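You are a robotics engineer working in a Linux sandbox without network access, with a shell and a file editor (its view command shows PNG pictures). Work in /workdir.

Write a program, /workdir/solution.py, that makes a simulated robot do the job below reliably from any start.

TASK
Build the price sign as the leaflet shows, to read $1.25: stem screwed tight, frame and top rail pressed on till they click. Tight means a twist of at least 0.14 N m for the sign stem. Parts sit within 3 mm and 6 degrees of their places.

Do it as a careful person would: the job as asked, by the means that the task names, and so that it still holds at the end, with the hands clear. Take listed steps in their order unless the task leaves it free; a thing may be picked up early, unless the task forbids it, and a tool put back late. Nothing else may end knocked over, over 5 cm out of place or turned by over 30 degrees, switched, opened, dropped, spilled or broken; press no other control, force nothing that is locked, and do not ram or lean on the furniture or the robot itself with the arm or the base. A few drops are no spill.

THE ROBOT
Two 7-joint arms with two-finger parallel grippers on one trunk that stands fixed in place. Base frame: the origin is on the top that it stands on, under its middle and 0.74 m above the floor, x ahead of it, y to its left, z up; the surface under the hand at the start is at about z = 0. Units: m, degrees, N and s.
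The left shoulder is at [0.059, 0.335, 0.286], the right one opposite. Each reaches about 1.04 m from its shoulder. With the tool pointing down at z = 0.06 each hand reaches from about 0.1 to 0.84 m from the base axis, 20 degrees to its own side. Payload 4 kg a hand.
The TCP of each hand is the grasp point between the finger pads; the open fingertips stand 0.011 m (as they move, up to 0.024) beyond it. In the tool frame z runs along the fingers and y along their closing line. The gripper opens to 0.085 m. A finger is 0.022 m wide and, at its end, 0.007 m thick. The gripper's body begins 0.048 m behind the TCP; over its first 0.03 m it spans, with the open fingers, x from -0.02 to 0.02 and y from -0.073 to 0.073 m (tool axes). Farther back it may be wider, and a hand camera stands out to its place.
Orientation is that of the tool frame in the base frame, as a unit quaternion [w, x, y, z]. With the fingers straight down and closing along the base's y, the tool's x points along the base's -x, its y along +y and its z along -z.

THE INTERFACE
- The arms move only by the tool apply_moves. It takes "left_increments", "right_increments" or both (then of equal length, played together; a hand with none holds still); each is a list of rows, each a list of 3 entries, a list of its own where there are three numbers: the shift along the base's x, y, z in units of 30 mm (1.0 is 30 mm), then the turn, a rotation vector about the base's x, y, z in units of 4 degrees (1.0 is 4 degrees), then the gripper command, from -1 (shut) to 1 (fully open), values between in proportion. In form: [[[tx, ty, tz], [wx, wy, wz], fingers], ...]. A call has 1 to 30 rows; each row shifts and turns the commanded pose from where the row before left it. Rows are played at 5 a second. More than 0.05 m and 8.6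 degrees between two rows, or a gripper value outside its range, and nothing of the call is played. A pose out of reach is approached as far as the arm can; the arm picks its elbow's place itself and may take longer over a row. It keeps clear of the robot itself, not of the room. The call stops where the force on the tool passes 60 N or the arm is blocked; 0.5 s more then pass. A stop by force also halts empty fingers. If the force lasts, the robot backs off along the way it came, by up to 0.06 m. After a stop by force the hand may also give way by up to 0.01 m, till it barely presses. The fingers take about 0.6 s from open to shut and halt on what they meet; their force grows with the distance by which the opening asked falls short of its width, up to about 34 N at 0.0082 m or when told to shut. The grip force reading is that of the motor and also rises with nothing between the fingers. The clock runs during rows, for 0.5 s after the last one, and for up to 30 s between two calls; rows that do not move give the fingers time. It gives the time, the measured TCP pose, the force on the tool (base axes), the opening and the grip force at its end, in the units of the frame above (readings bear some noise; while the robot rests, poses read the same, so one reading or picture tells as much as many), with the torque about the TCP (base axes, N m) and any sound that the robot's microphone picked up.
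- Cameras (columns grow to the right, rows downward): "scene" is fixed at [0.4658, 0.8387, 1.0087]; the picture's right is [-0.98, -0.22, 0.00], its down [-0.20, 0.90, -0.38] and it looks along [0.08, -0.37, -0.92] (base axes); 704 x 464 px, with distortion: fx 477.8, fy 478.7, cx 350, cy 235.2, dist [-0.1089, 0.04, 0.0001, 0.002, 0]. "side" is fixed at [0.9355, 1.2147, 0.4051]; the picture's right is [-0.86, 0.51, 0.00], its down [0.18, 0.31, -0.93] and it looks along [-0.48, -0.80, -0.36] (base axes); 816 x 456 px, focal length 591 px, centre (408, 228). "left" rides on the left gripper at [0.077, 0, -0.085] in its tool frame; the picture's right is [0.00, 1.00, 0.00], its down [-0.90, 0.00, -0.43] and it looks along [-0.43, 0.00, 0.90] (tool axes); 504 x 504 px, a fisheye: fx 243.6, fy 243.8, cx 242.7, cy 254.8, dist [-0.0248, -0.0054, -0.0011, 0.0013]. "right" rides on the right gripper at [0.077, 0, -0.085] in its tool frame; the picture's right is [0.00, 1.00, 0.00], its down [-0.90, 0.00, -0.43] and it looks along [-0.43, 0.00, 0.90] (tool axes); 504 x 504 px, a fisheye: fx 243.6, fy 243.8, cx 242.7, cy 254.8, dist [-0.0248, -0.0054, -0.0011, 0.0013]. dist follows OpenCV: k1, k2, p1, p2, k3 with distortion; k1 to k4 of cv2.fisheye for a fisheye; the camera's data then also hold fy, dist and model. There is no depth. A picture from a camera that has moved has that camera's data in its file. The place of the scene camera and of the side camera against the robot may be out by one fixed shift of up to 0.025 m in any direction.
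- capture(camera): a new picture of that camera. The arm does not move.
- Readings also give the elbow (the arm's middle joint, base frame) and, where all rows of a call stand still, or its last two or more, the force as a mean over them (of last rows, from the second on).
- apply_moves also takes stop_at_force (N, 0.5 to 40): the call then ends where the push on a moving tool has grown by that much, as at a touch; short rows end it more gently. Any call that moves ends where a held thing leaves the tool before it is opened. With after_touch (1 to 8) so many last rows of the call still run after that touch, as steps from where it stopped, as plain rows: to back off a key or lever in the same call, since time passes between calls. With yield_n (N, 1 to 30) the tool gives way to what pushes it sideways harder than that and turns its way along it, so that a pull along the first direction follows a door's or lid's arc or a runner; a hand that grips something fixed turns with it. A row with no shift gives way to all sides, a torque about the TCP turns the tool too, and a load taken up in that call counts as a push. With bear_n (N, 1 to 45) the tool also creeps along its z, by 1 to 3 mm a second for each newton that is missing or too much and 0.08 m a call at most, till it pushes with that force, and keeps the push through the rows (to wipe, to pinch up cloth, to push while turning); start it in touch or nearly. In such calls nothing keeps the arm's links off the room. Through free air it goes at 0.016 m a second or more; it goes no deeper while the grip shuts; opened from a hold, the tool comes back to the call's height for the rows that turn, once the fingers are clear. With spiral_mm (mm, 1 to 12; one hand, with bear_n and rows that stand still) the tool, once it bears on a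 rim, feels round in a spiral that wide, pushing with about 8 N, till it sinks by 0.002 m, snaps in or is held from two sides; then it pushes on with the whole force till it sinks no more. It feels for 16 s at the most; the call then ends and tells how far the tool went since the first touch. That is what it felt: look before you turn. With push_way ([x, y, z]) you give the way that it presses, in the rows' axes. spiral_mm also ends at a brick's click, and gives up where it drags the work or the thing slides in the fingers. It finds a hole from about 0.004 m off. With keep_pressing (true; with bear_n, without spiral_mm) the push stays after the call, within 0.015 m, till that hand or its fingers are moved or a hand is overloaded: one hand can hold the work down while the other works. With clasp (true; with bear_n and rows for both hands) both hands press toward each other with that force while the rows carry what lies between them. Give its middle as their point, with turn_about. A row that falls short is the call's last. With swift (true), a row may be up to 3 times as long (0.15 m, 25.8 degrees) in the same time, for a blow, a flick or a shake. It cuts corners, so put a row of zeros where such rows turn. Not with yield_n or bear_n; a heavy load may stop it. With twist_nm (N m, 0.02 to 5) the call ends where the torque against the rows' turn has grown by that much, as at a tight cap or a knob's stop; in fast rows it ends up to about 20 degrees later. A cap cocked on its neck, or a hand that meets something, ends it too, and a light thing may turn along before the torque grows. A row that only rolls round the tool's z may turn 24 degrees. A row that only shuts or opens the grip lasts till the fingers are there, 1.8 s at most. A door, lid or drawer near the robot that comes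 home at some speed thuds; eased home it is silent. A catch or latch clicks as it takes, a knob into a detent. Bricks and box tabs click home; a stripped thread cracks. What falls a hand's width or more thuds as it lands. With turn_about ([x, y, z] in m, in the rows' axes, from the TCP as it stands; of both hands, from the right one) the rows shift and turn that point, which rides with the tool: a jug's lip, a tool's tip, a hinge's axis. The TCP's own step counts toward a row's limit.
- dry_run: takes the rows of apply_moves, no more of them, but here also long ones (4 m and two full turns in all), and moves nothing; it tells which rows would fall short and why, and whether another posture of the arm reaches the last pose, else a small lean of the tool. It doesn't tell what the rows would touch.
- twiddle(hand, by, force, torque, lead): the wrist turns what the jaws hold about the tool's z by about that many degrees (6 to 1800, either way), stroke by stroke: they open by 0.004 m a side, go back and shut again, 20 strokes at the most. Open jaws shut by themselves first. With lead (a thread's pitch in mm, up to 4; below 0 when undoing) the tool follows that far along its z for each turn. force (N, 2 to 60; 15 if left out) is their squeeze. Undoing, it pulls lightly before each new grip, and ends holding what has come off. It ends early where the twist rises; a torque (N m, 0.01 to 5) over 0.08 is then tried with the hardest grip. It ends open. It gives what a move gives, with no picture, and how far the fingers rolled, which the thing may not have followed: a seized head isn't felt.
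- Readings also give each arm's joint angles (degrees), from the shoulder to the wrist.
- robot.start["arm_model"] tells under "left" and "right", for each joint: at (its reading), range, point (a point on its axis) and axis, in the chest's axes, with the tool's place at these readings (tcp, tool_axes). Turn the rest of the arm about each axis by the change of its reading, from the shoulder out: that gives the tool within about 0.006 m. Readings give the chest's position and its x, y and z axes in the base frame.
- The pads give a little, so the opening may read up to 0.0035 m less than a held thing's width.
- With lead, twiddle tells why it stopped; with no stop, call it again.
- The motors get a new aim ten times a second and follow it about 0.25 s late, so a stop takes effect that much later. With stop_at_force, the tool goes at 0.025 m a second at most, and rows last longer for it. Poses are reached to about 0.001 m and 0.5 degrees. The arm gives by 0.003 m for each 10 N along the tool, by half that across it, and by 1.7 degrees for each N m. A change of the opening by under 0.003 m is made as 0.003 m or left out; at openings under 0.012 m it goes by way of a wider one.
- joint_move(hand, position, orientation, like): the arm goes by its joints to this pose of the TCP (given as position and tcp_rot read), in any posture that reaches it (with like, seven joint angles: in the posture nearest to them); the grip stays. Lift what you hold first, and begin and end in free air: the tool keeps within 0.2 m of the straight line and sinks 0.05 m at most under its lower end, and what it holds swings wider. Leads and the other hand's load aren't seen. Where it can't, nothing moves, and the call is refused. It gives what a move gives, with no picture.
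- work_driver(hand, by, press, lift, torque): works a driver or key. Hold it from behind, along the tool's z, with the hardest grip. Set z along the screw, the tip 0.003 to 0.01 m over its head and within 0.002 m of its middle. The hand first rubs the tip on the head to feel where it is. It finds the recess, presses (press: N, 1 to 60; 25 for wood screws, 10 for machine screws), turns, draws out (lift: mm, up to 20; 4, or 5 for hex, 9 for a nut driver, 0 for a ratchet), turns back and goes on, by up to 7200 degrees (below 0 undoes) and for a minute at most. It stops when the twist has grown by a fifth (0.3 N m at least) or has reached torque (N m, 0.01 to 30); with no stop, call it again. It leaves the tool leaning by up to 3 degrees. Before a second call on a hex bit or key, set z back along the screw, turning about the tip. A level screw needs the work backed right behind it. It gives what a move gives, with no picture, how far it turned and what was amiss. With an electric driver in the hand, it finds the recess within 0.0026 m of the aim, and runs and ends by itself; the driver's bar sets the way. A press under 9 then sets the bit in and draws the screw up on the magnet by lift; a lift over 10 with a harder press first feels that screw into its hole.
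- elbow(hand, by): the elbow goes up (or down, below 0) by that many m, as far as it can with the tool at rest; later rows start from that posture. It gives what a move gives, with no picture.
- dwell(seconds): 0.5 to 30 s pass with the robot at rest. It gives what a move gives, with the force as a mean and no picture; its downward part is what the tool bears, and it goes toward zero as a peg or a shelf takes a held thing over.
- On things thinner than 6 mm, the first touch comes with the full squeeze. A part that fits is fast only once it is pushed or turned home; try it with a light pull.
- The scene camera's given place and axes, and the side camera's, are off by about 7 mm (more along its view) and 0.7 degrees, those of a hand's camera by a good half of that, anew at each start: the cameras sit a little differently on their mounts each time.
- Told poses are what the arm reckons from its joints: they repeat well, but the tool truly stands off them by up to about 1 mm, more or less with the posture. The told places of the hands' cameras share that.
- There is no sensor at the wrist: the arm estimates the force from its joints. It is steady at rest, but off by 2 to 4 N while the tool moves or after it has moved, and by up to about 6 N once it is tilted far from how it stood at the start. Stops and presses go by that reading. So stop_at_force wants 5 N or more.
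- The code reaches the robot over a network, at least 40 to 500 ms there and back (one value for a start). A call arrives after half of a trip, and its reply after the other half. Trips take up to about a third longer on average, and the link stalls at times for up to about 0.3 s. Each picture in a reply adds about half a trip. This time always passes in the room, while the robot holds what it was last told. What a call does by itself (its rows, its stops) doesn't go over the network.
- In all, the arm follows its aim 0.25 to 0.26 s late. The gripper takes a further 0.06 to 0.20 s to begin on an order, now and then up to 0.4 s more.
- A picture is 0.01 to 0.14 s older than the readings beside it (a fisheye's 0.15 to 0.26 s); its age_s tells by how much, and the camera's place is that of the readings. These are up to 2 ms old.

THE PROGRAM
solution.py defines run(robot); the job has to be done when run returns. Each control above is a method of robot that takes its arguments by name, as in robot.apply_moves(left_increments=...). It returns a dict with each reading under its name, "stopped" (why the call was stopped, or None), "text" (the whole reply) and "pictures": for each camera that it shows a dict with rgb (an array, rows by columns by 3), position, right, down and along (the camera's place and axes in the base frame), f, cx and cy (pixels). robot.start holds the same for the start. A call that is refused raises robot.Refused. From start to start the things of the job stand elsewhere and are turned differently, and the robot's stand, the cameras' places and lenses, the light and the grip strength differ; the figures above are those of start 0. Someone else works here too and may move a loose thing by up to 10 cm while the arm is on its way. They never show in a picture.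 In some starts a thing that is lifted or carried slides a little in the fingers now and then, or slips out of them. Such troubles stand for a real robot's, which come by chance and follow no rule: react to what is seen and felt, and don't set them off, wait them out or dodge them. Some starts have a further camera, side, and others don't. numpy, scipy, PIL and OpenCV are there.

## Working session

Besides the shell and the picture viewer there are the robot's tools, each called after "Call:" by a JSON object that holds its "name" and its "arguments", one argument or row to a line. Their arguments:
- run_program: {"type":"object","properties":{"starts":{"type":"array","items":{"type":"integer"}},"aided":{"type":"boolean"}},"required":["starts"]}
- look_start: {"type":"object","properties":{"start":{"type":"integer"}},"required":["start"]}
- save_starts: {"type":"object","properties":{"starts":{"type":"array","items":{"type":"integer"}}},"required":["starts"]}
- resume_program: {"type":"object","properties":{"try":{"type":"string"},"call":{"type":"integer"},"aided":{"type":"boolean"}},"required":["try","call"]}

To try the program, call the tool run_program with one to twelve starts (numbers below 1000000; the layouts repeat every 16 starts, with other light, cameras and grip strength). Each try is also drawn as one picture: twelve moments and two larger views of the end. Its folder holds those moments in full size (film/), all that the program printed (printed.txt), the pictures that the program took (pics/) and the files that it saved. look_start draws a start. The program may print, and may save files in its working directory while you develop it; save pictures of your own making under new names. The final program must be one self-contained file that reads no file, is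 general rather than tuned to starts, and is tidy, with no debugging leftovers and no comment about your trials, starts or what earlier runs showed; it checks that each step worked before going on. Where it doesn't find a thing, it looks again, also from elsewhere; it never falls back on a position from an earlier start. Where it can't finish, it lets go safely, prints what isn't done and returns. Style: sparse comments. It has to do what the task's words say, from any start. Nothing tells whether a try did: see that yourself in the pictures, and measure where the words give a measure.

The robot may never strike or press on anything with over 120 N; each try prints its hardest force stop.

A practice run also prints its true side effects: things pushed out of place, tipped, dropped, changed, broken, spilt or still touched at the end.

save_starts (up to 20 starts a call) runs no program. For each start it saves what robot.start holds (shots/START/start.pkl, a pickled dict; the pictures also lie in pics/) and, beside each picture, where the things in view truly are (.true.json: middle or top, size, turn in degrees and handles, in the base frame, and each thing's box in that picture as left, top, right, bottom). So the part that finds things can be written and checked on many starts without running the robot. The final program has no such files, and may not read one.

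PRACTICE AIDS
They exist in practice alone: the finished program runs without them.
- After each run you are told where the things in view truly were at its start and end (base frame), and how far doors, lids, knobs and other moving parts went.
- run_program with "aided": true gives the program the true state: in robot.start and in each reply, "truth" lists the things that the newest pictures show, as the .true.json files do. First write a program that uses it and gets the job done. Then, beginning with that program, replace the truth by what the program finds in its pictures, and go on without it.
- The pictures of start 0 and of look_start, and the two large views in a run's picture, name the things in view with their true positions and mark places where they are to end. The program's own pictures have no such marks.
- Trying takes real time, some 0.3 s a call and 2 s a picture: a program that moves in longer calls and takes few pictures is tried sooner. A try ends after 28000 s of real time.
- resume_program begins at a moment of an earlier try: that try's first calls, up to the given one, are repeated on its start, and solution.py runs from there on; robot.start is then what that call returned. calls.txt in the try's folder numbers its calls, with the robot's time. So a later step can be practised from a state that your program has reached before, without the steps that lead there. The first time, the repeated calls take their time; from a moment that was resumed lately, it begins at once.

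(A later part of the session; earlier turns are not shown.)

View /workdir/runs/021_start11/film.png

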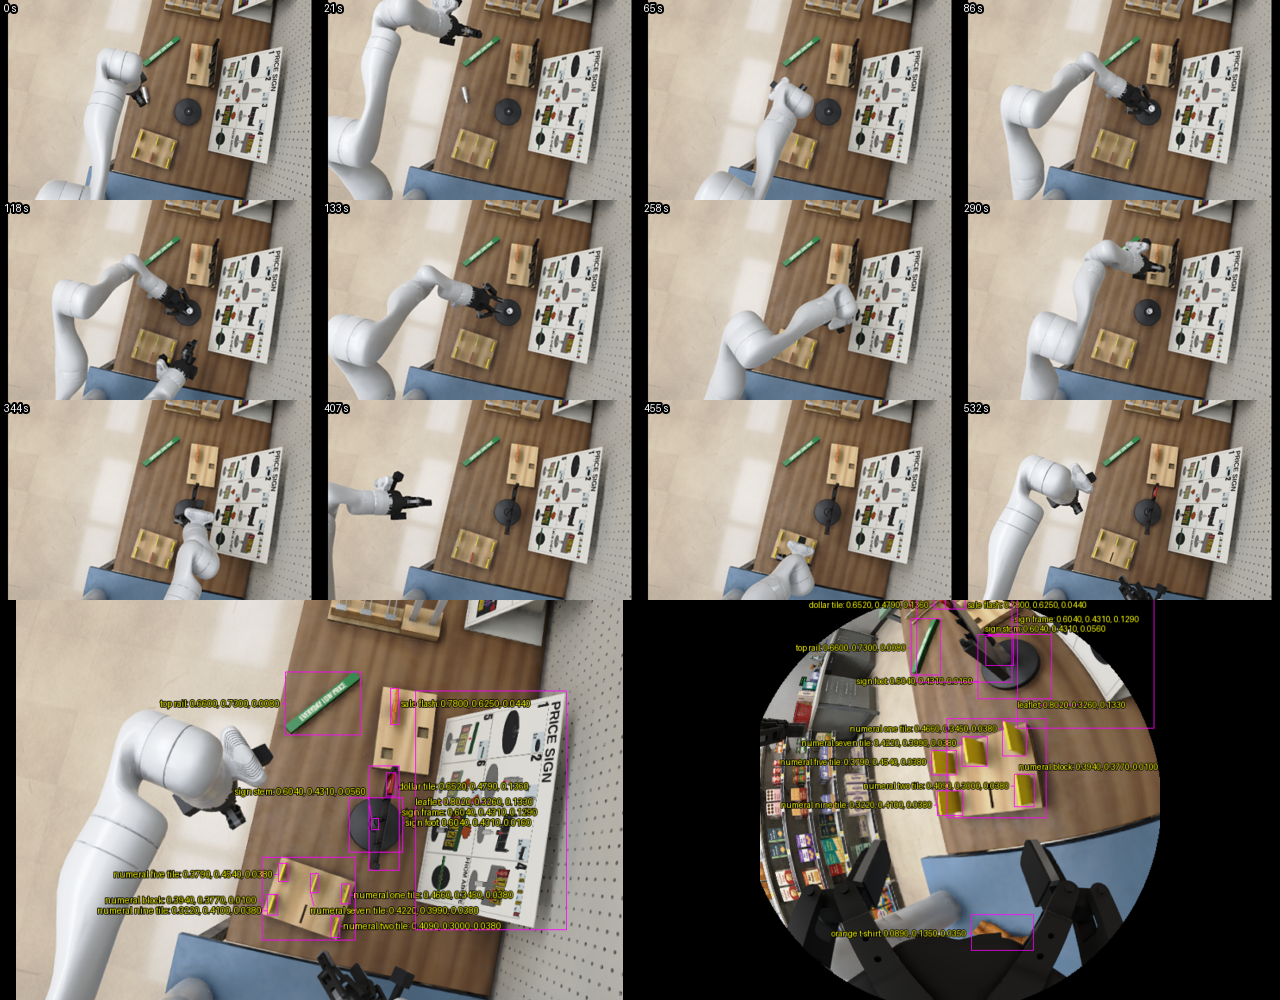

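```bash
cd /workdir; wc -l src/*; cat src/a_geom.py src/e_arm.py
```

```text
  209 src/a_geom.py
  208 src/b_parts.py
  237 src/c_vision.py
  149 src/d_search.py
  235 src/e_arm.py
  257 src/f_cell.py
  428 src/g_handling.py
  203 src/h_job.py
 1926 total
"""Builds the price sign: stem, frame, the tiles of $1.25, top rail and sale flash."""
import copy
import functools
import itertools

import cv2
import numpy as np
from scipy.sparse.csgraph import dijkstra
from scipy.spatial import ConvexHull
from scipy.spatial.transform import Rotation

MM = 1e-3
X, Y, UP = np.eye(3)
inv = np.linalg.inv


# ---------------------------------------------------------------- geometry

def unit(v):
    v = np.asarray(v, float)
    return v / (np.linalg.norm(v, axis=-1, keepdims=True) + 1e-12)


def rot(degrees):
    return Rotation.from_rotvec(np.radians(degrees)).as_matrix()


def rotvec(R):
    return np.degrees(Rotation.from_matrix(R).as_rotvec())


def pose(p=(0, 0, 0), R=np.eye(3)):
    T = np.zeros(np.broadcast_shapes(np.shape(p)[:-1], np.shape(R)[:-2]) + (4, 4))
    T[..., :3, :3], T[..., :3, 3], T[..., 3, 3] = R, p, 1
    return T


def shift(x=0.0, y=0.0, z=0.0):
    return pose((x, y, z))


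def turn(x=0.0, y=0.0, z=0.0):
    return pose(R=rot([x, y, z]))


def apply(T, points):
    return np.asarray(points) @ T[:3, :3].T + T[:3, 3]


def moved(T, by):
    return pose(T[..., :3, 3] + by, T[..., :3, :3])


def nudged(T, d):
    """T shifted by d[:3] mm and turned by d[3:] degrees, in its own axes."""
    return T @ pose(d[..., :3] * MM, rot(d[..., 3:]))


def difference(A, B):
    """The nudge that takes A to B."""
    D = inv(A) @ B
    return np.r_[D[:3, 3] / MM, rotvec(D[:3, :3])]


def gap(A, B):
    return np.linalg.norm(A[:3, 3] - B[:3, 3]), np.linalg.norm(rotvec(A[:3, :3].T @ B[:3, :3]))


def dot(a, b):
    return (a * b).sum(-1)


def angle(a, b):
    return np.degrees(np.arccos(np.clip(dot(unit(a), unit(b)), -1, 1)))


def angle_about(a, b, axis):
    return np.degrees(np.arctan2(dot(np.cross(a, b), axis), dot(a, b) - dot(a, axis) * dot(b, axis)))


def heading(v):
    return np.degrees(np.arctan2(v[1], v[0]))


def wrap(a):
    return (a + 180) % 360 - 180


def direction(azimuth, elevation=0.0):
    a, e = np.radians([azimuth, elevation])
    return np.array([np.cos(a) * np.cos(e), np.sin(a) * np.cos(e), np.sin(e)])


def axes(z, x):
    z = unit(z)
    x = unit(x - z * (z @ x))
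    return np.c_[x, np.cross(z, x), z]


def swing(a, b):
    """The shortest turn from direction a to b, as a rotation vector."""
    return unit(np.cross(a, b)) * angle(a, b)


def between(A, B, step, sweep=7.0, long_way=False):
    """Even steps from pose A to B: the z axis swings the short way while the pose rolls about it."""
    tilt, way = swing(A[:3, 2], B[:3, 2]), B[:3, 3] - A[:3, 3]
    roll = angle_about(rot(tilt) @ A[:3, 0], B[:3, 0], B[:3, 2])
    roll -= np.copysign(360, roll) * long_way
    count = np.ceil(max(1, np.linalg.norm(way) / step, np.hypot(np.linalg.norm(tilt), roll) / sweep))
    t = np.arange(1, count + 1)[:, None] / count
    return pose(A[:3, 3] + t * way, rot(t * tilt) @ A[:3, :3] @ rot(t * roll * UP))


class Solid:
    """A convex piece of a part, given by its corners in mm."""

    def __init__(self, corners, colour=None):
        corners = np.array(corners, float) * MM
        hull = ConvexHull(corners)
        self.colour, self.corners = colour, corners[hull.vertices]
        self.planes = hull.equations[np.unique(np.round(hull.equations, 6) + 0.0, axis=0, return_index=True)[1]]
        self.centre = (corners.min(0) + corners.max(0)) / 2
        self.radius = np.linalg.norm(corners - self.centre, axis=1).max()
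        self.edges = []
        for i, (face, others) in enumerate(zip(hull.simplices, hull.neighbors)):
            for k, j in enumerate(others):
                n, m = hull.equations[i, :3], hull.equations[j, :3]
                if i < j and n @ m < 0.9999:
                    self.edges.append((*corners[np.delete(face, k)], n, m))

    def entry(self, origin, rays, margin=0.0):
        """How far along each ray the solid begins (inf for a miss)."""
        out = np.full(len(rays), np.inf)
        to = self.centre - origin
        near = np.flatnonzero(to @ to - (rays @ to) ** 2 < (self.radius + 2 * abs(margin)) ** 2)
        if len(near):
            rate = rays[near] @ self.planes[:, :3].T
            rate[np.abs(rate) < 1e-9] = 1e-9
            t = (margin - self.planes[:, :3] @ origin - self.planes[:, 3]) / rate
            first, last = np.where(rate < 0, t, 0).max(1), np.where(rate > 0, t, np.inf).min(1)
            out[near] = np.where(first < last, first, np.inf)
        return out

    def distance(self, points):
        """A lower bound on the distance of each point from the solid."""
        return (points @ self.planes[:, :3].T + self.planes[:, 3]).max(-1)


def box(x, y, z, colour=None):
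    spans = [(-s / 2, s / 2) if np.isscalar(s) else s for s in (x, y, z)]
    return Solid(list(itertools.product(*spans)), colour)


def lathe(profile, colour=None, sides=36):
    a = np.arange(sides) * 2 * np.pi / sides
    grow = 2 / (1 + np.cos(np.pi / sides))
    return Solid([(grow * r * np.cos(t), grow * r * np.sin(t), z) for r, z in profile for t in a], colour)


class Shape:
    """A part as convex solids, with points sampled along their edges."""

    def __init__(self, solids, step=2.0):
        self.solids = solids
        rows = []
        for solid in solids:
            for a, b, n, m in solid.edges if solid.colour else ():
                count = max(1, round(np.linalg.norm(b - a) / (step * MM)))
                for t in (np.arange(count) + 0.5) / count:
                    rows.append((a + t * (b - a), unit(b - a), n, m, solid.colour))
        self.points, self.along, self.side_a, self.side_b, self.colours = map(np.array, zip(*rows) if rows else [()] * 5)
        self.colour = solids[0].colour
        self.corners = np.vstack([s.corners for s in solids])
        self.skin = np.vstack([np.linspace(a, b, 2 + int(np.linalg.norm(b - a) / 0.008))
                               for s in solids for a, b, _, _ in s.edges])
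        self.skin = self.skin[np.unique(np.round(self.skin / 0.002), axis=0, return_index=True)[1]]
        self.low, self.high = self.corners.min(0), self.corners.max(0)
        self.centre, self.radius = (self.low + self.high) / 2, np.linalg.norm(self.high - self.low) / 2


class Body:
    def __init__(self, shape, T):
        self.shape, self.T = shape, T

    @property
    def centre(self):
        return apply(self.T, self.shape.centre)

    @property
    def heights(self):
        z = self.shape.corners @ self.T[2, :3] + self.T[2, 3]
        return z.min(), z.max()

    def entry(self, origin, rays, margin=0.0, colour=None):
        origin, rays = apply(inv(self.T), origin), rays @ self.T[:3, :3]
        hits = [s.entry(origin, rays, margin) for s in self.shape.solids if colour in (None, s.colour)]
        return np.min(hits, axis=0) if hits else np.full(len(rays), np.inf)

    def distance(self, points, limit=0.03):
        """The least distance of the points from the body, or the limit if they are all farther."""
        points = apply(inv(self.T), points)
        points = points[((points > self.shape.low - limit) & (points < self.shape.high + limit)).all(1)]
        return min([limit] + [s.distance(points).min() for s in self.shape.solids if len(points)])

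    def clearance(self, other, limit=0.03):
        if np.linalg.norm(self.centre - other.centre) > self.shape.radius + other.shape.radius + limit:
            return limit
        return other.distance(apply(self.T, self.shape.skin), self.distance(apply(other.T, other.shape.skin), limit))


# ---------------------------------------------------------------- the arms

UPPER_ARM, FOREARM, HAND = 0.4208, 0.3143, 0.3097
LIMBS = [Shape([lathe([(55, -40), (55, 40 + length / MM)], sides=6)]) for length in (UPPER_ARM, FOREARM)]
OPEN, HOVER = 0.085, 0.07
GIVE = 0.52 * MM  # how far the aim runs ahead of a pressing tool, per newton


class Trouble(Exception):
    """Something went wrong that another attempt may cure."""


class Hand:
    def __init__(self, cell, name, waiting):
        self.cell, self.name, self.mount = cell, name, Mount()
        self.waiting = pose(waiting, axes(-UP, X))
        start = cell.reply
        self.shoulder = np.add(start["chest position"], start["arm_model"][name]["point"][1])
        self.aim, self.opening, self.tare = self.T, self.width, 0.0
        self.load = self.grip = self.hold = None
        self.sure = True  # whether the load's hold is known well enough to set it in

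    def reading(self, key):
        return np.array(self.cell.reply[f"{self.name}_{key}"])

    @property
    def T(self):
        return pose(self.reading("position"), Rotation.from_quat(np.roll(self.reading("tcp_rot"), -1)).as_matrix())

    @property
    def width(self):
        return float(self.reading("width"))

    def posture(self, T):
        """With the elbow up: how near the arm is to each of its limits (1 at the limit), and the last joint."""
        along = T[..., :3, 2]
        to_wrist = T[..., :3, 3] - HAND * along - self.shoulder
        span, out = np.linalg.norm(to_wrist, axis=-1, keepdims=True), unit(to_wrist)
        a = (UPPER_ARM ** 2 - FOREARM ** 2 + span ** 2) / (2 * span)
        upper = a * out + np.sqrt(np.maximum(UPPER_ARM ** 2 - a * a, 1e-4)) * unit(UP - out * out[..., 2:])
        fore = unit(to_wrist - upper)
        hinge = unit(np.cross(fore, along))
        j5 = angle_about(unit(np.cross(upper, fore)), hinge, fore)
        j7 = angle_about(hinge, -T[..., :3, 1], along)
        back = np.maximum(0, 0.5 - dot(unit(upper), unit(out * (1, 1, 0))))
        use = [(span[..., 0] - 0.51) / 0.212, j5 / 125, (angle(fore, along) - 62) / 46, j7 / 165, back / 0.85]
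        return np.abs(np.stack(use, -1)), j7

    def strain(self, T):
        """A cost for each pose: small for easy postures, infinite beyond the limits."""
        use = self.posture(T)[0]
        return np.where(use.max(-1) > 1, np.inf, (use ** 4).sum(-1) + 0.3 * use[..., 3] ** 2)

    def reach(self, T):
        """The strain of working at each pose, coming from behind it and leaving upward."""
        return (self.strain(T) + self.strain(T @ shift(z=-HOVER)) + self.strain(moved(T, UP * HOVER))) / 3

    def bodies(self, T):
        return [gripper(T, self.width)] + ([Body(self.load.shape, T @ self.hold)] if self.load else [])

    def limbs(self):
        joints = [self.shoulder, self.reading("elbow"), apply(self.T, -HAND * UP)]
        return [Body(shape, pose(a, axes(b - a, direction(17)))) for shape, a, b in zip(LIMBS, joints, joints[1:])]

    def clearance(self, T):
        return min(a.clearance(b) for a in self.bodies(T) for b in self.cell.obstacles(self))

    def lowest(self, T):
        return min(body.heights[0] for body in self.bodies(T))

    def leg(self, A, B, free, floor):
        """A straight, free way from A to B that the joints can follow, or None."""
        far = np.linalg.norm((A - B)[:2, 3]) > 0.06
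        for long_way in (False, True):
            steps = between(A, B, 0.028, long_way=long_way)
            use, j7 = self.posture(np.array([A, *steps]))
            if (use <= np.maximum(1.05, use[0] + 0.03)).all() and np.abs(np.diff(j7)).max() < 60:
                if not far or all(self.lowest(T) > floor for T in [A, *steps]):
                    if all(map(free, [*steps[::-4], *steps])):
                        return [*steps, B]
        return None

    def route(self, goal):
        """The shortest way to the goal by some stops; far stretches pass above the loose things where they can."""
        start = self.aim
        ends, rooms = np.array([start[:3, 3], goal[:3, 3]]), np.array([self.clearance(start), self.clearance(goal)])
        outward = direction(heading(goal[:3, 3] + start[:3, 3] - 2 * self.shoulder))
        middles = [self.shoulder * (1, 1, 0) + 0.43 * outward + UP * h for h in (0.28, 0.38)]
        if self.load:
            middles.append(apply(BENCH, (-0.15, 0, 0.28)))

        def free(T):
            return self.clearance(T) > min(margin, *(rooms - 0.002 + 0.08 * np.linalg.norm(ends - T[:3, 3], axis=1)))

        for margin, floor in itertools.product((0.018, 0.007), (self.cell.skyline() + (0.026 if self.load else 0.012), 0.06)):
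            stops = [start, goal, *[pose(p, R) for p in middles for R in (axes(-UP, outward), start[:3, :3], goal[:3, :3])]]
            for T in start, goal:
                out = unit((T[:3, 3] - self.shoulder) * (1, 1, 0))
                for A in T, T @ shift(z=-0.05), pose(T[:3, 3], rot(0.3 * swing(T[:3, 2], out)) @ T[:3, :3]):
                    stops.append(moved(A, UP * max(0.02, floor + 0.005 - self.lowest(A))))
                stops += [moved(stops[-3], by) for by in (0.05 * UP, 0.12 * UP, -0.055 * out)] + [moved(stops[-1], 0.12 * UP)]
                stops += [moved(T, 0.059 * direction(a) + UP * h) for a in range(45, 360, 90) for h in (0, 0.15) if margin < 0.01]
            lengths, legs = np.array([[np.dot(gap(A, B), (1, 0.002)) + 0.01 for B in stops] for A in stops]), {}
            if self.load:  # a load is better carried over the bench
                lengths += [4 * max(0, apply(inv(BENCH) @ T @ self.hold, self.load.shape.centre)[1] - 0.08) for T in stops]
            while (before := dijkstra(lengths, indices=0, return_predecessors=True)[1])[1] >= 0:
                way = [1]
                while way[0]:
                    way.insert(0, before[way[0]])
                for a, b in zip(way, way[1:]):
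                    if (a, b) not in legs:
                        legs[a, b] = self.leg(stops[a], stops[b], free, floor)
                    if legs[a, b] is None:
                        lengths[a, b] = np.inf
                        break
                else:
                    return [T for pair in zip(way, way[1:]) for T in legs[pair]]
        return None

    def call(self, control, **arguments):
        """Makes a call that may move this arm, and keeps track of the aim and the load."""
        reply = self.cell.call(control, **arguments)
        if reply["stopped"] or control != "apply_moves":
            self.aim = self.T
        if self.load:
            self.load.T = self.T @ self.hold
        for hand in self.cell.hands:
            if hand.load and hand.width < 0.4 * hand.grip.width:
                thing, hand.load = hand.load, None
                if not self.cell.holder(thing):
                    thing.lose()
                    raise Trouble(f"the {thing.name} slipped out of the fingers")
        return reply

    def play(self, poses, **options):
        """Plays the poses as rows, till their end or a stop."""
        fingers = float(np.clip(2 * self.opening / OPEN - 1, -1, 1))
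        for first in range(0, len(poses), 30):
            part = [self.aim, *poses[first:first + 30]]
            rows = [[((B - A)[:3, 3] / 0.03).tolist(), (rotvec(B[:3, :3] @ A[:3, :3].T) / 4).tolist(), fingers]
                    for A, B in zip(part, part[1:])]
            self.aim = part[-1]
            reply = self.call("apply_moves", **{self.name + "_increments": rows}, **options)
            if reply["stopped"]:
                break
        return reply

    def go(self, poses, gain=0.25):
        """Plays a free move and makes sure that the hand arrives. Later moves make up for `gain` of what is left."""
        goal = poses[-1]
        for _ in range(3):
            stopped = self.play([*poses, goal])["stopped"]
            if stopped:
                raise Trouble(f"the {self.name} arm was stopped on its way ({stopped})")
            off, turned = gap(self.T, goal)
            if abs(self.reading("joint angles")[0]) > 115:
                self.unwind()
                poses, off = self.way_to(goal), np.inf
            elif off < 0.002 and turned < 1.2:
                self.aim = nudged(self.aim, gain * difference(self.aim, self.T))
                return
            else:
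                self.aim = self.T
                poses = between(self.aim, goal, 0.02)
        if off > 0.005 or turned > 3:
            raise Trouble(f"the {self.name} arm did not reach its aim")

    def unwind(self):
        """Turns the shoulder back where it has come round the wrong way, with the upper arm upright."""
        T, self.aim = pose(self.shoulder + (0.32, 0, 0.09), axes(-UP, X)), self.T
        note("UNWIND", self.cell.foot, *self.reading("joint angles"))  #DEV
        self.play(self.way_to(T))
        self.call("joint_move", hand=self.name, position=T[:3, 3].tolist(), orientation=[0, 1, 0, 0],
                  like=[0, 2, 0, 88, 0, 90, 0])

    def way_to(self, goal):
        way = self.route(goal)
        if way is None:
            raise Trouble(f"the {self.name} arm has no free way")
        return way

    def travel(self, goal):
        self.go(self.way_to(goal))

    def line(self, goal, step=0.012, gain=0.25):
        self.go(between(self.aim, goal, step), gain)

    def feel(self, goal, force=8, slowly_to=None):
        """Moves gently toward the goal till something is touched. Returns how far short of it the tool is."""
        self.tare = self.reading("force")[2]
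        poses = [self.aim] if slowly_to is None else between(self.aim, slowly_to, 0.0015)
        if not self.play([*poses, *between(poses[-1], goal, 0.005), goal], stop_at_force=force)["stopped"]:
            self.unload()
        return gap(self.T, goal)[0]

    def press(self, force, poses=None, **options):
        """Bears down with that force, then takes the load off again. Returns the reply to the pressing."""
        reply = self.play([self.aim] * 6 if poses is None else poses, bear_n=force, push_way=[0, 0, -1], **options)
        if not reply["stopped"]:
            level = moved(self.aim, UP * (self.T - self.aim)[2, 3])
            self.aim = moved(level, -UP * GIVE * (self.reading("force")[2] - self.tare))
            self.play(between(self.aim, level, 0.005))
        return reply

    def unload(self):
        if gap(self.aim, self.T)[0] > 0.0015:
            self.play(between(self.aim, self.T, 0.008))

    def fingers(self, opening):
        self.opening = opening
        self.play([self.aim])

    def look(self):
        view = View(self.cell.call("capture", camera=self.name)["pictures"][self.name], self.width, self.mount)
        other = self.cell.other(self)
        view.hiders = [gripper(other.T, other.width), *self.bodies(self.T)[1:]]
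        return view

    def look_from(self, target, eyes, leans=((0, 10, 0), (0, 25, 0), (0, -8, 0))):
        """Takes a picture of the target from the first of these places that the camera can get to."""
        refusals, rolls = 0, rot(np.arange(0, 360, 15)[:, None] * UP)
        attitudes = (rolls @ rot(leans)[:, None]).reshape(-1, 3, 3)
        for eye in eyes:
            T = pose(eye, axes(target - eye, direction(17)) @ attitudes) @ shift(*-CAMERA[:3, 3])
            effort = np.linalg.norm(rotvec(self.aim[:3, :3].T @ T[:, :3, :3]), axis=1) / 400
            cost = self.strain(T) + effort + np.repeat(np.linalg.norm(np.subtract(leans, leans[0]), axis=1), len(rolls)) / 60
            k = next((k for k in np.argsort(cost)[:10] if cost[k] < np.inf and self.clearance(T[k]) > 0.025), None)
            if k is not None and refusals < 3:
                if way := self.route(T[k]):
                    self.go(way)
                    return self.look()
                refusals += 1
        return None
```

```bash
cd /workdir; cat src/f_cell.py
```

```text
# ---------------------------------------------------------------- the workplace

FACING = turn(z=-135)  # how a thing stands that faces the bench's front
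SURROUNDINGS = [BENCH_TOP] + [Body(Shape([solid]), BENCH) for solid in (
    box(2400, (-500, -400), (0, 1200)), box((-900, -420), (-480, 140), (0, 130)), box((400, 900), (-480, 140), (0, 170)))]
UNSEEN = Body(Shape([box(900, (-400, -130), (0, 275)), box(900, (-130, 140), (0, 200))]), BENCH)
WORK_AREA = np.array([(-0.42, -0.44, 0), (0.40, 0.14, 0.27)])
SURVEY = (((-250, 120, 400), (-160, -50)), ((-190, -110, 440), (-160, -30)), ((110, -70, 440), (150, -30)),
          ((210, 130, 390), (150, -50)), ((-30, 230, 360), (-20, -60)))
SLIDES = np.array([(x, 0, z, 0, a, 0) for x in range(-20, 21, 2) for z in range(-16, 27, 2) for a in range(-24, 25, 3)])
ON_THE_LEVEL = np.array([1, 1, 0, 0, 0, 1])


class Cell:
    """The robot, the things on its bench, and the looking that keeps track of them."""

    def __init__(self, robot):
        self.robot, self.reply = robot, dict(robot.start)
        self.hands = self.left, self.right = Hand(self, "left", (0.38, 0.6, 0.3)), Hand(self, "right", (0.3, -0.04, 0.3))
        self.leaflet, self.foot = Thing("leaflet", Kind(LEAFLET), None, FACING), Thing("foot", Kind(FOOT))
        self.numeral_block = Thing("numeral block", Kind(NUMERAL_BLOCK, [UP]), None, FACING)
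        self.fitting_block = Thing("fitting block", Kind(FITTING_BLOCK, [UP]), None, FACING)
        self.frame = Thing("frame", FRAME_KIND, self.fitting_block, FACING @ FRAME_IN_BLOCK)
        self.flash = Thing("flash", FLASH_KIND, self.fitting_block, FACING @ FLASH_IN_BLOCK)
        self.tiles = [Thing("tile", TILE_KIND, self.numeral_block, FACING @ slot) for slot in BLOCK_SLOTS]
        self.rail, self.stem = Thing("rail", RAIL_KIND), Thing("stem", STEM_KIND)
        self.things = [self.leaflet, self.foot, self.fitting_block, self.frame, self.flash, self.numeral_block,
                       *self.tiles, self.rail, self.stem]
        self.surveys, self.clicked = 0, False

    def call(self, control, **arguments):
        try:
            reply = getattr(self.robot, control)(**arguments)
        except self.robot.Refused as refusal:
            raise Trouble(f"a call was refused ({refusal})") from None
        self.reply.update(reply)
        self.clicked |= any(sound in str(reply.get("heard")) for sound in ("snap", "click"))
        return reply

    def other(self, hand):
        return self.right if hand is self.left else self.left

    def holder(self, thing):
        return next((hand for hand in self.hands if hand.load is thing), None)

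    def standing(self, but=()):
        return [t for t in self.things if not t.lost and t not in but and not self.holder(t)]

    def group(self, root):
        return [root] + [t for t in self.things if t.root is root and t is not root]

    def skyline(self):
        return max([0.11] + [t.heights[1] for t in self.standing([self.leaflet])])

    def obstacles(self, hand):
        other = self.other(hand)
        return [*SURROUNDINGS, *self.standing(), *other.bodies(other.aim), *other.limbs()] + ([UNSEEN] if self.leaflet.lost else [])

    def put(self, root, T):
        change = T @ inv(root.T)
        for thing in self.group(root):
            thing.T = change @ thing.T

    def match(self, root, views, spread, reaches, unseen=0.0):
        """Fits a thing, with all that sits in it, to the views. Returns the share of its outline that matches."""
        group = self.group(root)
        free = Free(group, np.full(6, spread) if root.askew else spread * ON_THE_LEVEL + (0, 0, 0.5, 0, 0, 0))
        matches = fit(group, views, [free], self.standing(group), reaches)
        if not root.askew:
            free.set(free.value * (1, 1, 0, 1))  # the height only takes up the error in the camera's
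        return share(*matches.values(), unseen=unseen)

    def locate(self, root, views, within=2.0):
        """Searches the views for a thing, with all that sits in it, within some distance of its last place."""
        group, before, large = self.group(root), root.T, root is self.leaflet
        shape, last = merged(group), apply(inv(BENCH), root.centre)
        rests = [shift(z=level) @ T for T in root.kind.rests for level in (0, 0.019)[:1 + root.fallen]]
        low, high = np.maximum(WORK_AREA[0], last - within), np.minimum(WORK_AREA[1], last + within)
        high[2] = max(apply(T, shape.corners)[:, 2].max() for T in rests) + 0.012
        if root.fallen:
            high[2] = min(WORK_AREA[1, 2], self.skyline() + shape.radius)
        cloud = Cloud(views, shape.colour, self.standing(group), BENCH, low, high, 0.01 if large else 0.004)
        yaws = heading(FACING[:3, 0]) + np.array([-1, 1]) * (20 if large else 180)
        options = [(before, root.askew)] * (not root.lost)
        options += [(T, askew) for askew in (False, True)[:1 + root.fallen]
                    for T in search(shape, cloud, rests, askew, yaws, 3 + 2 * root.fallen)]
        found = []
        for T, askew in options:
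            for turned in flipped(shape, T, root.kind.flips[:1]):
                root.askew = askew
                self.put(root, turned)
                matched = self.match(root, views, 6 + 14 * large, (20, 14, 8, 5, 3) if large else (8, 5, 3, 2))
                bulk = max(cloud.score(shape, np.array([T, root.T])))
                afloat = max(0, min(root.clearance(o) for o in [BENCH_TOP, *self.standing(group)]) - 0.004) * askew
                note("candidate", root, askew, bulk, matched - 25 * afloat)  #DEV
                found.append((bulk + matched - 25 * afloat - 0.1 * askew + 0.04 * root.T[:3, 0] @ before[:3, 0], root.T, askew))
        score, T, root.askew = max(found, key=lambda f: f[0], default=(0, before, False))
        self.put(root, T if score > 0.7 else before)
        self.put(root, moved(root.T, UP * max(0, -root.heights[0])))
        for thing in group:
            thing.lost = bool(score <= 0.7)
        note("located", root, score)  #DEV

    def calibrate(self, views):
        """Finds the left camera's turn from how its views of the same things agree."""
        groups = [self.group(t) for t in (self.foot, self.fitting_block, self.numeral_block) if not t.lost]
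        bodies = sum(groups, [])
        for reaches in (4, 3, 2), (2, 2):
            frees = [Free(group, 3 * ON_THE_LEVEL) for group in groups]
            frees.append(Free([self.left.mount], [0.3] * 3 + [0.5] * 3, inv(CAMERA)))
            fit(bodies, views, frees, self.standing(bodies), reaches)
            place_camera_by_fingers(views)

    def survey(self):
        """Looks the bench over, from other places each time, and finds what isn't where it was."""
        views, rng = [], np.random.default_rng(self.surveys)
        for eye, target in SURVEY:
            eye = eye + rng.uniform(-50, 50, 3) * (self.surveys > 0)
            eye[1] = min(eye[1], 70 if self.left.load else np.inf)
            eyes = [apply(BENCH, eye * (k, 1, 1) * MM) for k in (1, 0.8, 0.6)]
            views.append(self.left.look_from(apply(BENCH, np.r_[target, 0] * MM), eyes))
        self.study([v for v in views if v])

    def study(self, views):
        first, self.surveys = self.surveys == 0, self.surveys + 1
        if first:
            place_camera_by_fingers(views)
        roots = [t for t in self.things if t.root is t and not self.holder(t)]
        for root in roots:
            if not root.lost and self.match(root, views, 3, (4, 3, 2)) < 0.4:
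                for thing in self.group(root):
                    thing.lost = True
        for root in roots:
            if first and root is self.rail:
                self.calibrate(views)
            if root.lost:
                self.locate(root, views)
                root.fallen |= root.lost and bool(root.kind.grips) and not first

    def look_at(self, thing, *stations, distance=0.22):
        """Pictures of a thing from about these azimuths and elevations, where little hides it."""
        def hidden(eye):
            sight = apply(thing.T, thing.shape.points[::7]) - eye
            first = np.min([o.entry(eye, unit(sight)) for o in self.standing([thing])], axis=0)
            return round(3 * np.mean(first < np.linalg.norm(sight, axis=1) - 0.003)) * thing.fallen

        views = []
        for azimuth, elevation in stations:
            eyes = [thing.centre + (distance + d) * direction(azimuth + a, elevation + e)
                    for d in (0, 0.07) for e in (0, 14, -16)[:2 + thing.fallen] for a in (0, 25, -25, 50, -50)]
            views.append(self.left.look_from(thing.centre, sorted(eyes, key=hidden)))
        if not any(views):
            raise Trouble(f"the {thing.name} can't be looked at")
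        return [v for v in views if v]

    def follow(self, root, views, witness=None):
        """Corrects a thing's place from new views. If they don't match, it is searched for nearby, also in the witness's view."""
        before, centre, askew = root.T, root.centre, root.askew
        matched = self.match(root, views, 1 if askew else 3, (8, 5, 3, 2), 1.0)
        note("follow", root, matched, *difference(before, root.T))  #DEV
        if matched < 0.4:
            self.put(root, before)
            self.locate(root, views + ([witness.look()] if witness else []), 0.22)
            if root.lost or np.linalg.norm(root.centre - centre) > 0.004:
                raise Trouble(f"the {root.name} is not where it was seen")
            self.put(root, before)
            root.askew = askew

    def adjust(self, thing, views, play):
        """Fits a thing alone, within its play in its own axes. Returns the share of its outline that matches."""
        before = thing.T  #DEV
        matched = share(fit([thing], views, [Free([thing], play, thing.T)], self.standing(), (4, 3, 2))[thing])
        note("adjust", thing, matched, *difference(before, thing.T))  #DEV
        return matched

    def read(self, thing, views):
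        """Reads a tile or the rail, which tells the way round it is and a tile's label."""
        readings = []
        for T, view in itertools.product(flipped(thing.shape, thing.T, thing.kind.flips), views):
            scores = read_tile(view, T) if thing.shape is TILE else {"rail": read_rail(view, T)}
            readings += [(score, label, T) for label, score in scores.items() if thing.label in (None, label)]
        score, label, T = max(readings, key=lambda r: r[0])
        note("read", thing, label, *sorted(r[0] for r in readings)[:-4:-1])  #DEV
        if score > (0.6 if thing.shape is TILE else 0.4):
            thing.T, thing.label, thing.way_known = T, label, True
            thing.name = f"tile {label}" if thing.shape is TILE else label

    def inspect(self, thing):
        """Takes a close look at a thing before it is picked up."""
        if thing.lost:
            raise Trouble(f"the {thing.name} is not to be seen")
        if thing.seat:
            views = self.look_at(thing, (heading(-thing.T[:3, 1]), 52))
            self.follow(thing.root, views)
            if self.adjust(thing, views, (1, 0.5, 0, 1, 0, 0.5)) < 0.3:
                thing.lose()
                raise Trouble(f"the {thing.name} is not in its place")
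        else:
            before, side = thing.T, unit(np.cross(UP, thing.T[:3, 2 * (thing is self.stem)]))
            side = heading(side * np.sign(side @ BENCH[:3, 1]))
            views = self.look_at(thing, *[(side + 90, 55), (side - 90, 55)] * thing.fallen, (side, 50), (side, 84))
            if thing.fallen:
                self.locate(thing, views, thing.shape.radius + 0.08)
            else:
                self.choose_attitude(thing, views)
            if thing.lost:
                raise Trouble(f"the {thing.name} is not where it was seen")
            if not thing.fallen:
                self.follow(thing, views[-1:])
            if thing.shape in (TILE, RAIL):
                thing.T = min(flipped(thing.shape, thing.T, (X, Y, UP)), key=lambda T: gap(before, T)[1])
                thing.way_known &= gap(before, thing.T)[1] < 40
        if thing.shape in (TILE, RAIL):
            self.read(thing, views)
        else:
            thing.way_known = True

    def choose_attitude(self, thing, views):
        """Finds which way a loose thing rests on the bench."""
        centre, yaw, found = thing.centre, heading(thing.T[:3, 0]), []
        for rest in thing.kind.rests:
            T = turn(z=yaw) @ rest
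            for thing.T in flipped(thing.shape, moved(T, (centre - apply(T, thing.shape.centre)) * (1, 1, 0)),
                                   [Y] * (thing.shape in (STEM, FLASH))):
                found.append((self.match(thing, views, 5, (12, 8, 5, 3, 2)), thing.T))
        note("attitude", thing, *[f[0] for f in found])  #DEV
        thing.T = max(found, key=lambda f: f[0])[1]

    def watch_load(self):
        """Takes a picture of the left hand's load with the right hand, from as near the fingers' closing line as it can."""
        target, closing = self.left.load.centre - UP * 0.02, self.left.T[:3, 1]
        places = [(far, direction(a, e)) for far in (0.22, 0.29, 0.37) for a in range(-200, -60, 12) for e in (16, 30, 48)]
        places = sorted((5 * far - 4 * abs(way @ closing) + abs(way[2] - 0.44), *target + far * way)
                        for far, way in places if abs(way @ closing) > 0.25)
        return self.right.look_from(target, np.array(places)[:, 1:], ((0, -6, 0), (28, 0, 0), (-28, 0, 0)))

    def check_hold(self, own, side, seat):
        """Measures from both hands' views how the left hand's load has slid between the fingers."""
        hand, thing, group, blockers = self.left, self.left.load, self.group(seat.root), self.standing()
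        pads, before, views, cameras, found = hand.T @ shift(z=0.012), thing.T, [own], [], []
        own.hiders = []
        if side:
            side.mount = copy.copy(side.mount)
            views, cameras = [own, side], [Free([side.mount], [1.5, 1.5, 2, 0.3, 0.3, 0.4], np.eye(4))]
            fit(group, [side], cameras, [*blockers, thing])
        for thing.T in before, likeliest(thing, views, blockers, nudged(pads, SLIDES) @ inv(pads) @ before):
            lead, free = 0.05 * (thing.T is before), Free([thing], (3, 0.7, 3, 0.5, 3, 0.4), pads)
            matched = share(fit([thing, *group], views, [free, *cameras], blockers, (5, 3, 2, 2))[thing])
            found.append((matched + lead, difference(pads, thing.T @ inv(before) @ pads)))
            note("hold", thing, found[-1][0], *found[-1][1], "|", *free.doubt[::2], "|", *[v for c in cameras for v in c.value])  #DEV
        matched, slide = max(found, key=lambda f: f[0])
        slide *= (1, 0, 1, 0, 1, 0)
        thing.T = nudged(pads, slide * (matched > 0.5) * ramp(np.linalg.norm(slide), 1, 2.2)) @ inv(pads) @ before
        hand.hold = inv(hand.T) @ thing.T
        note("held", thing)  #DEV
```

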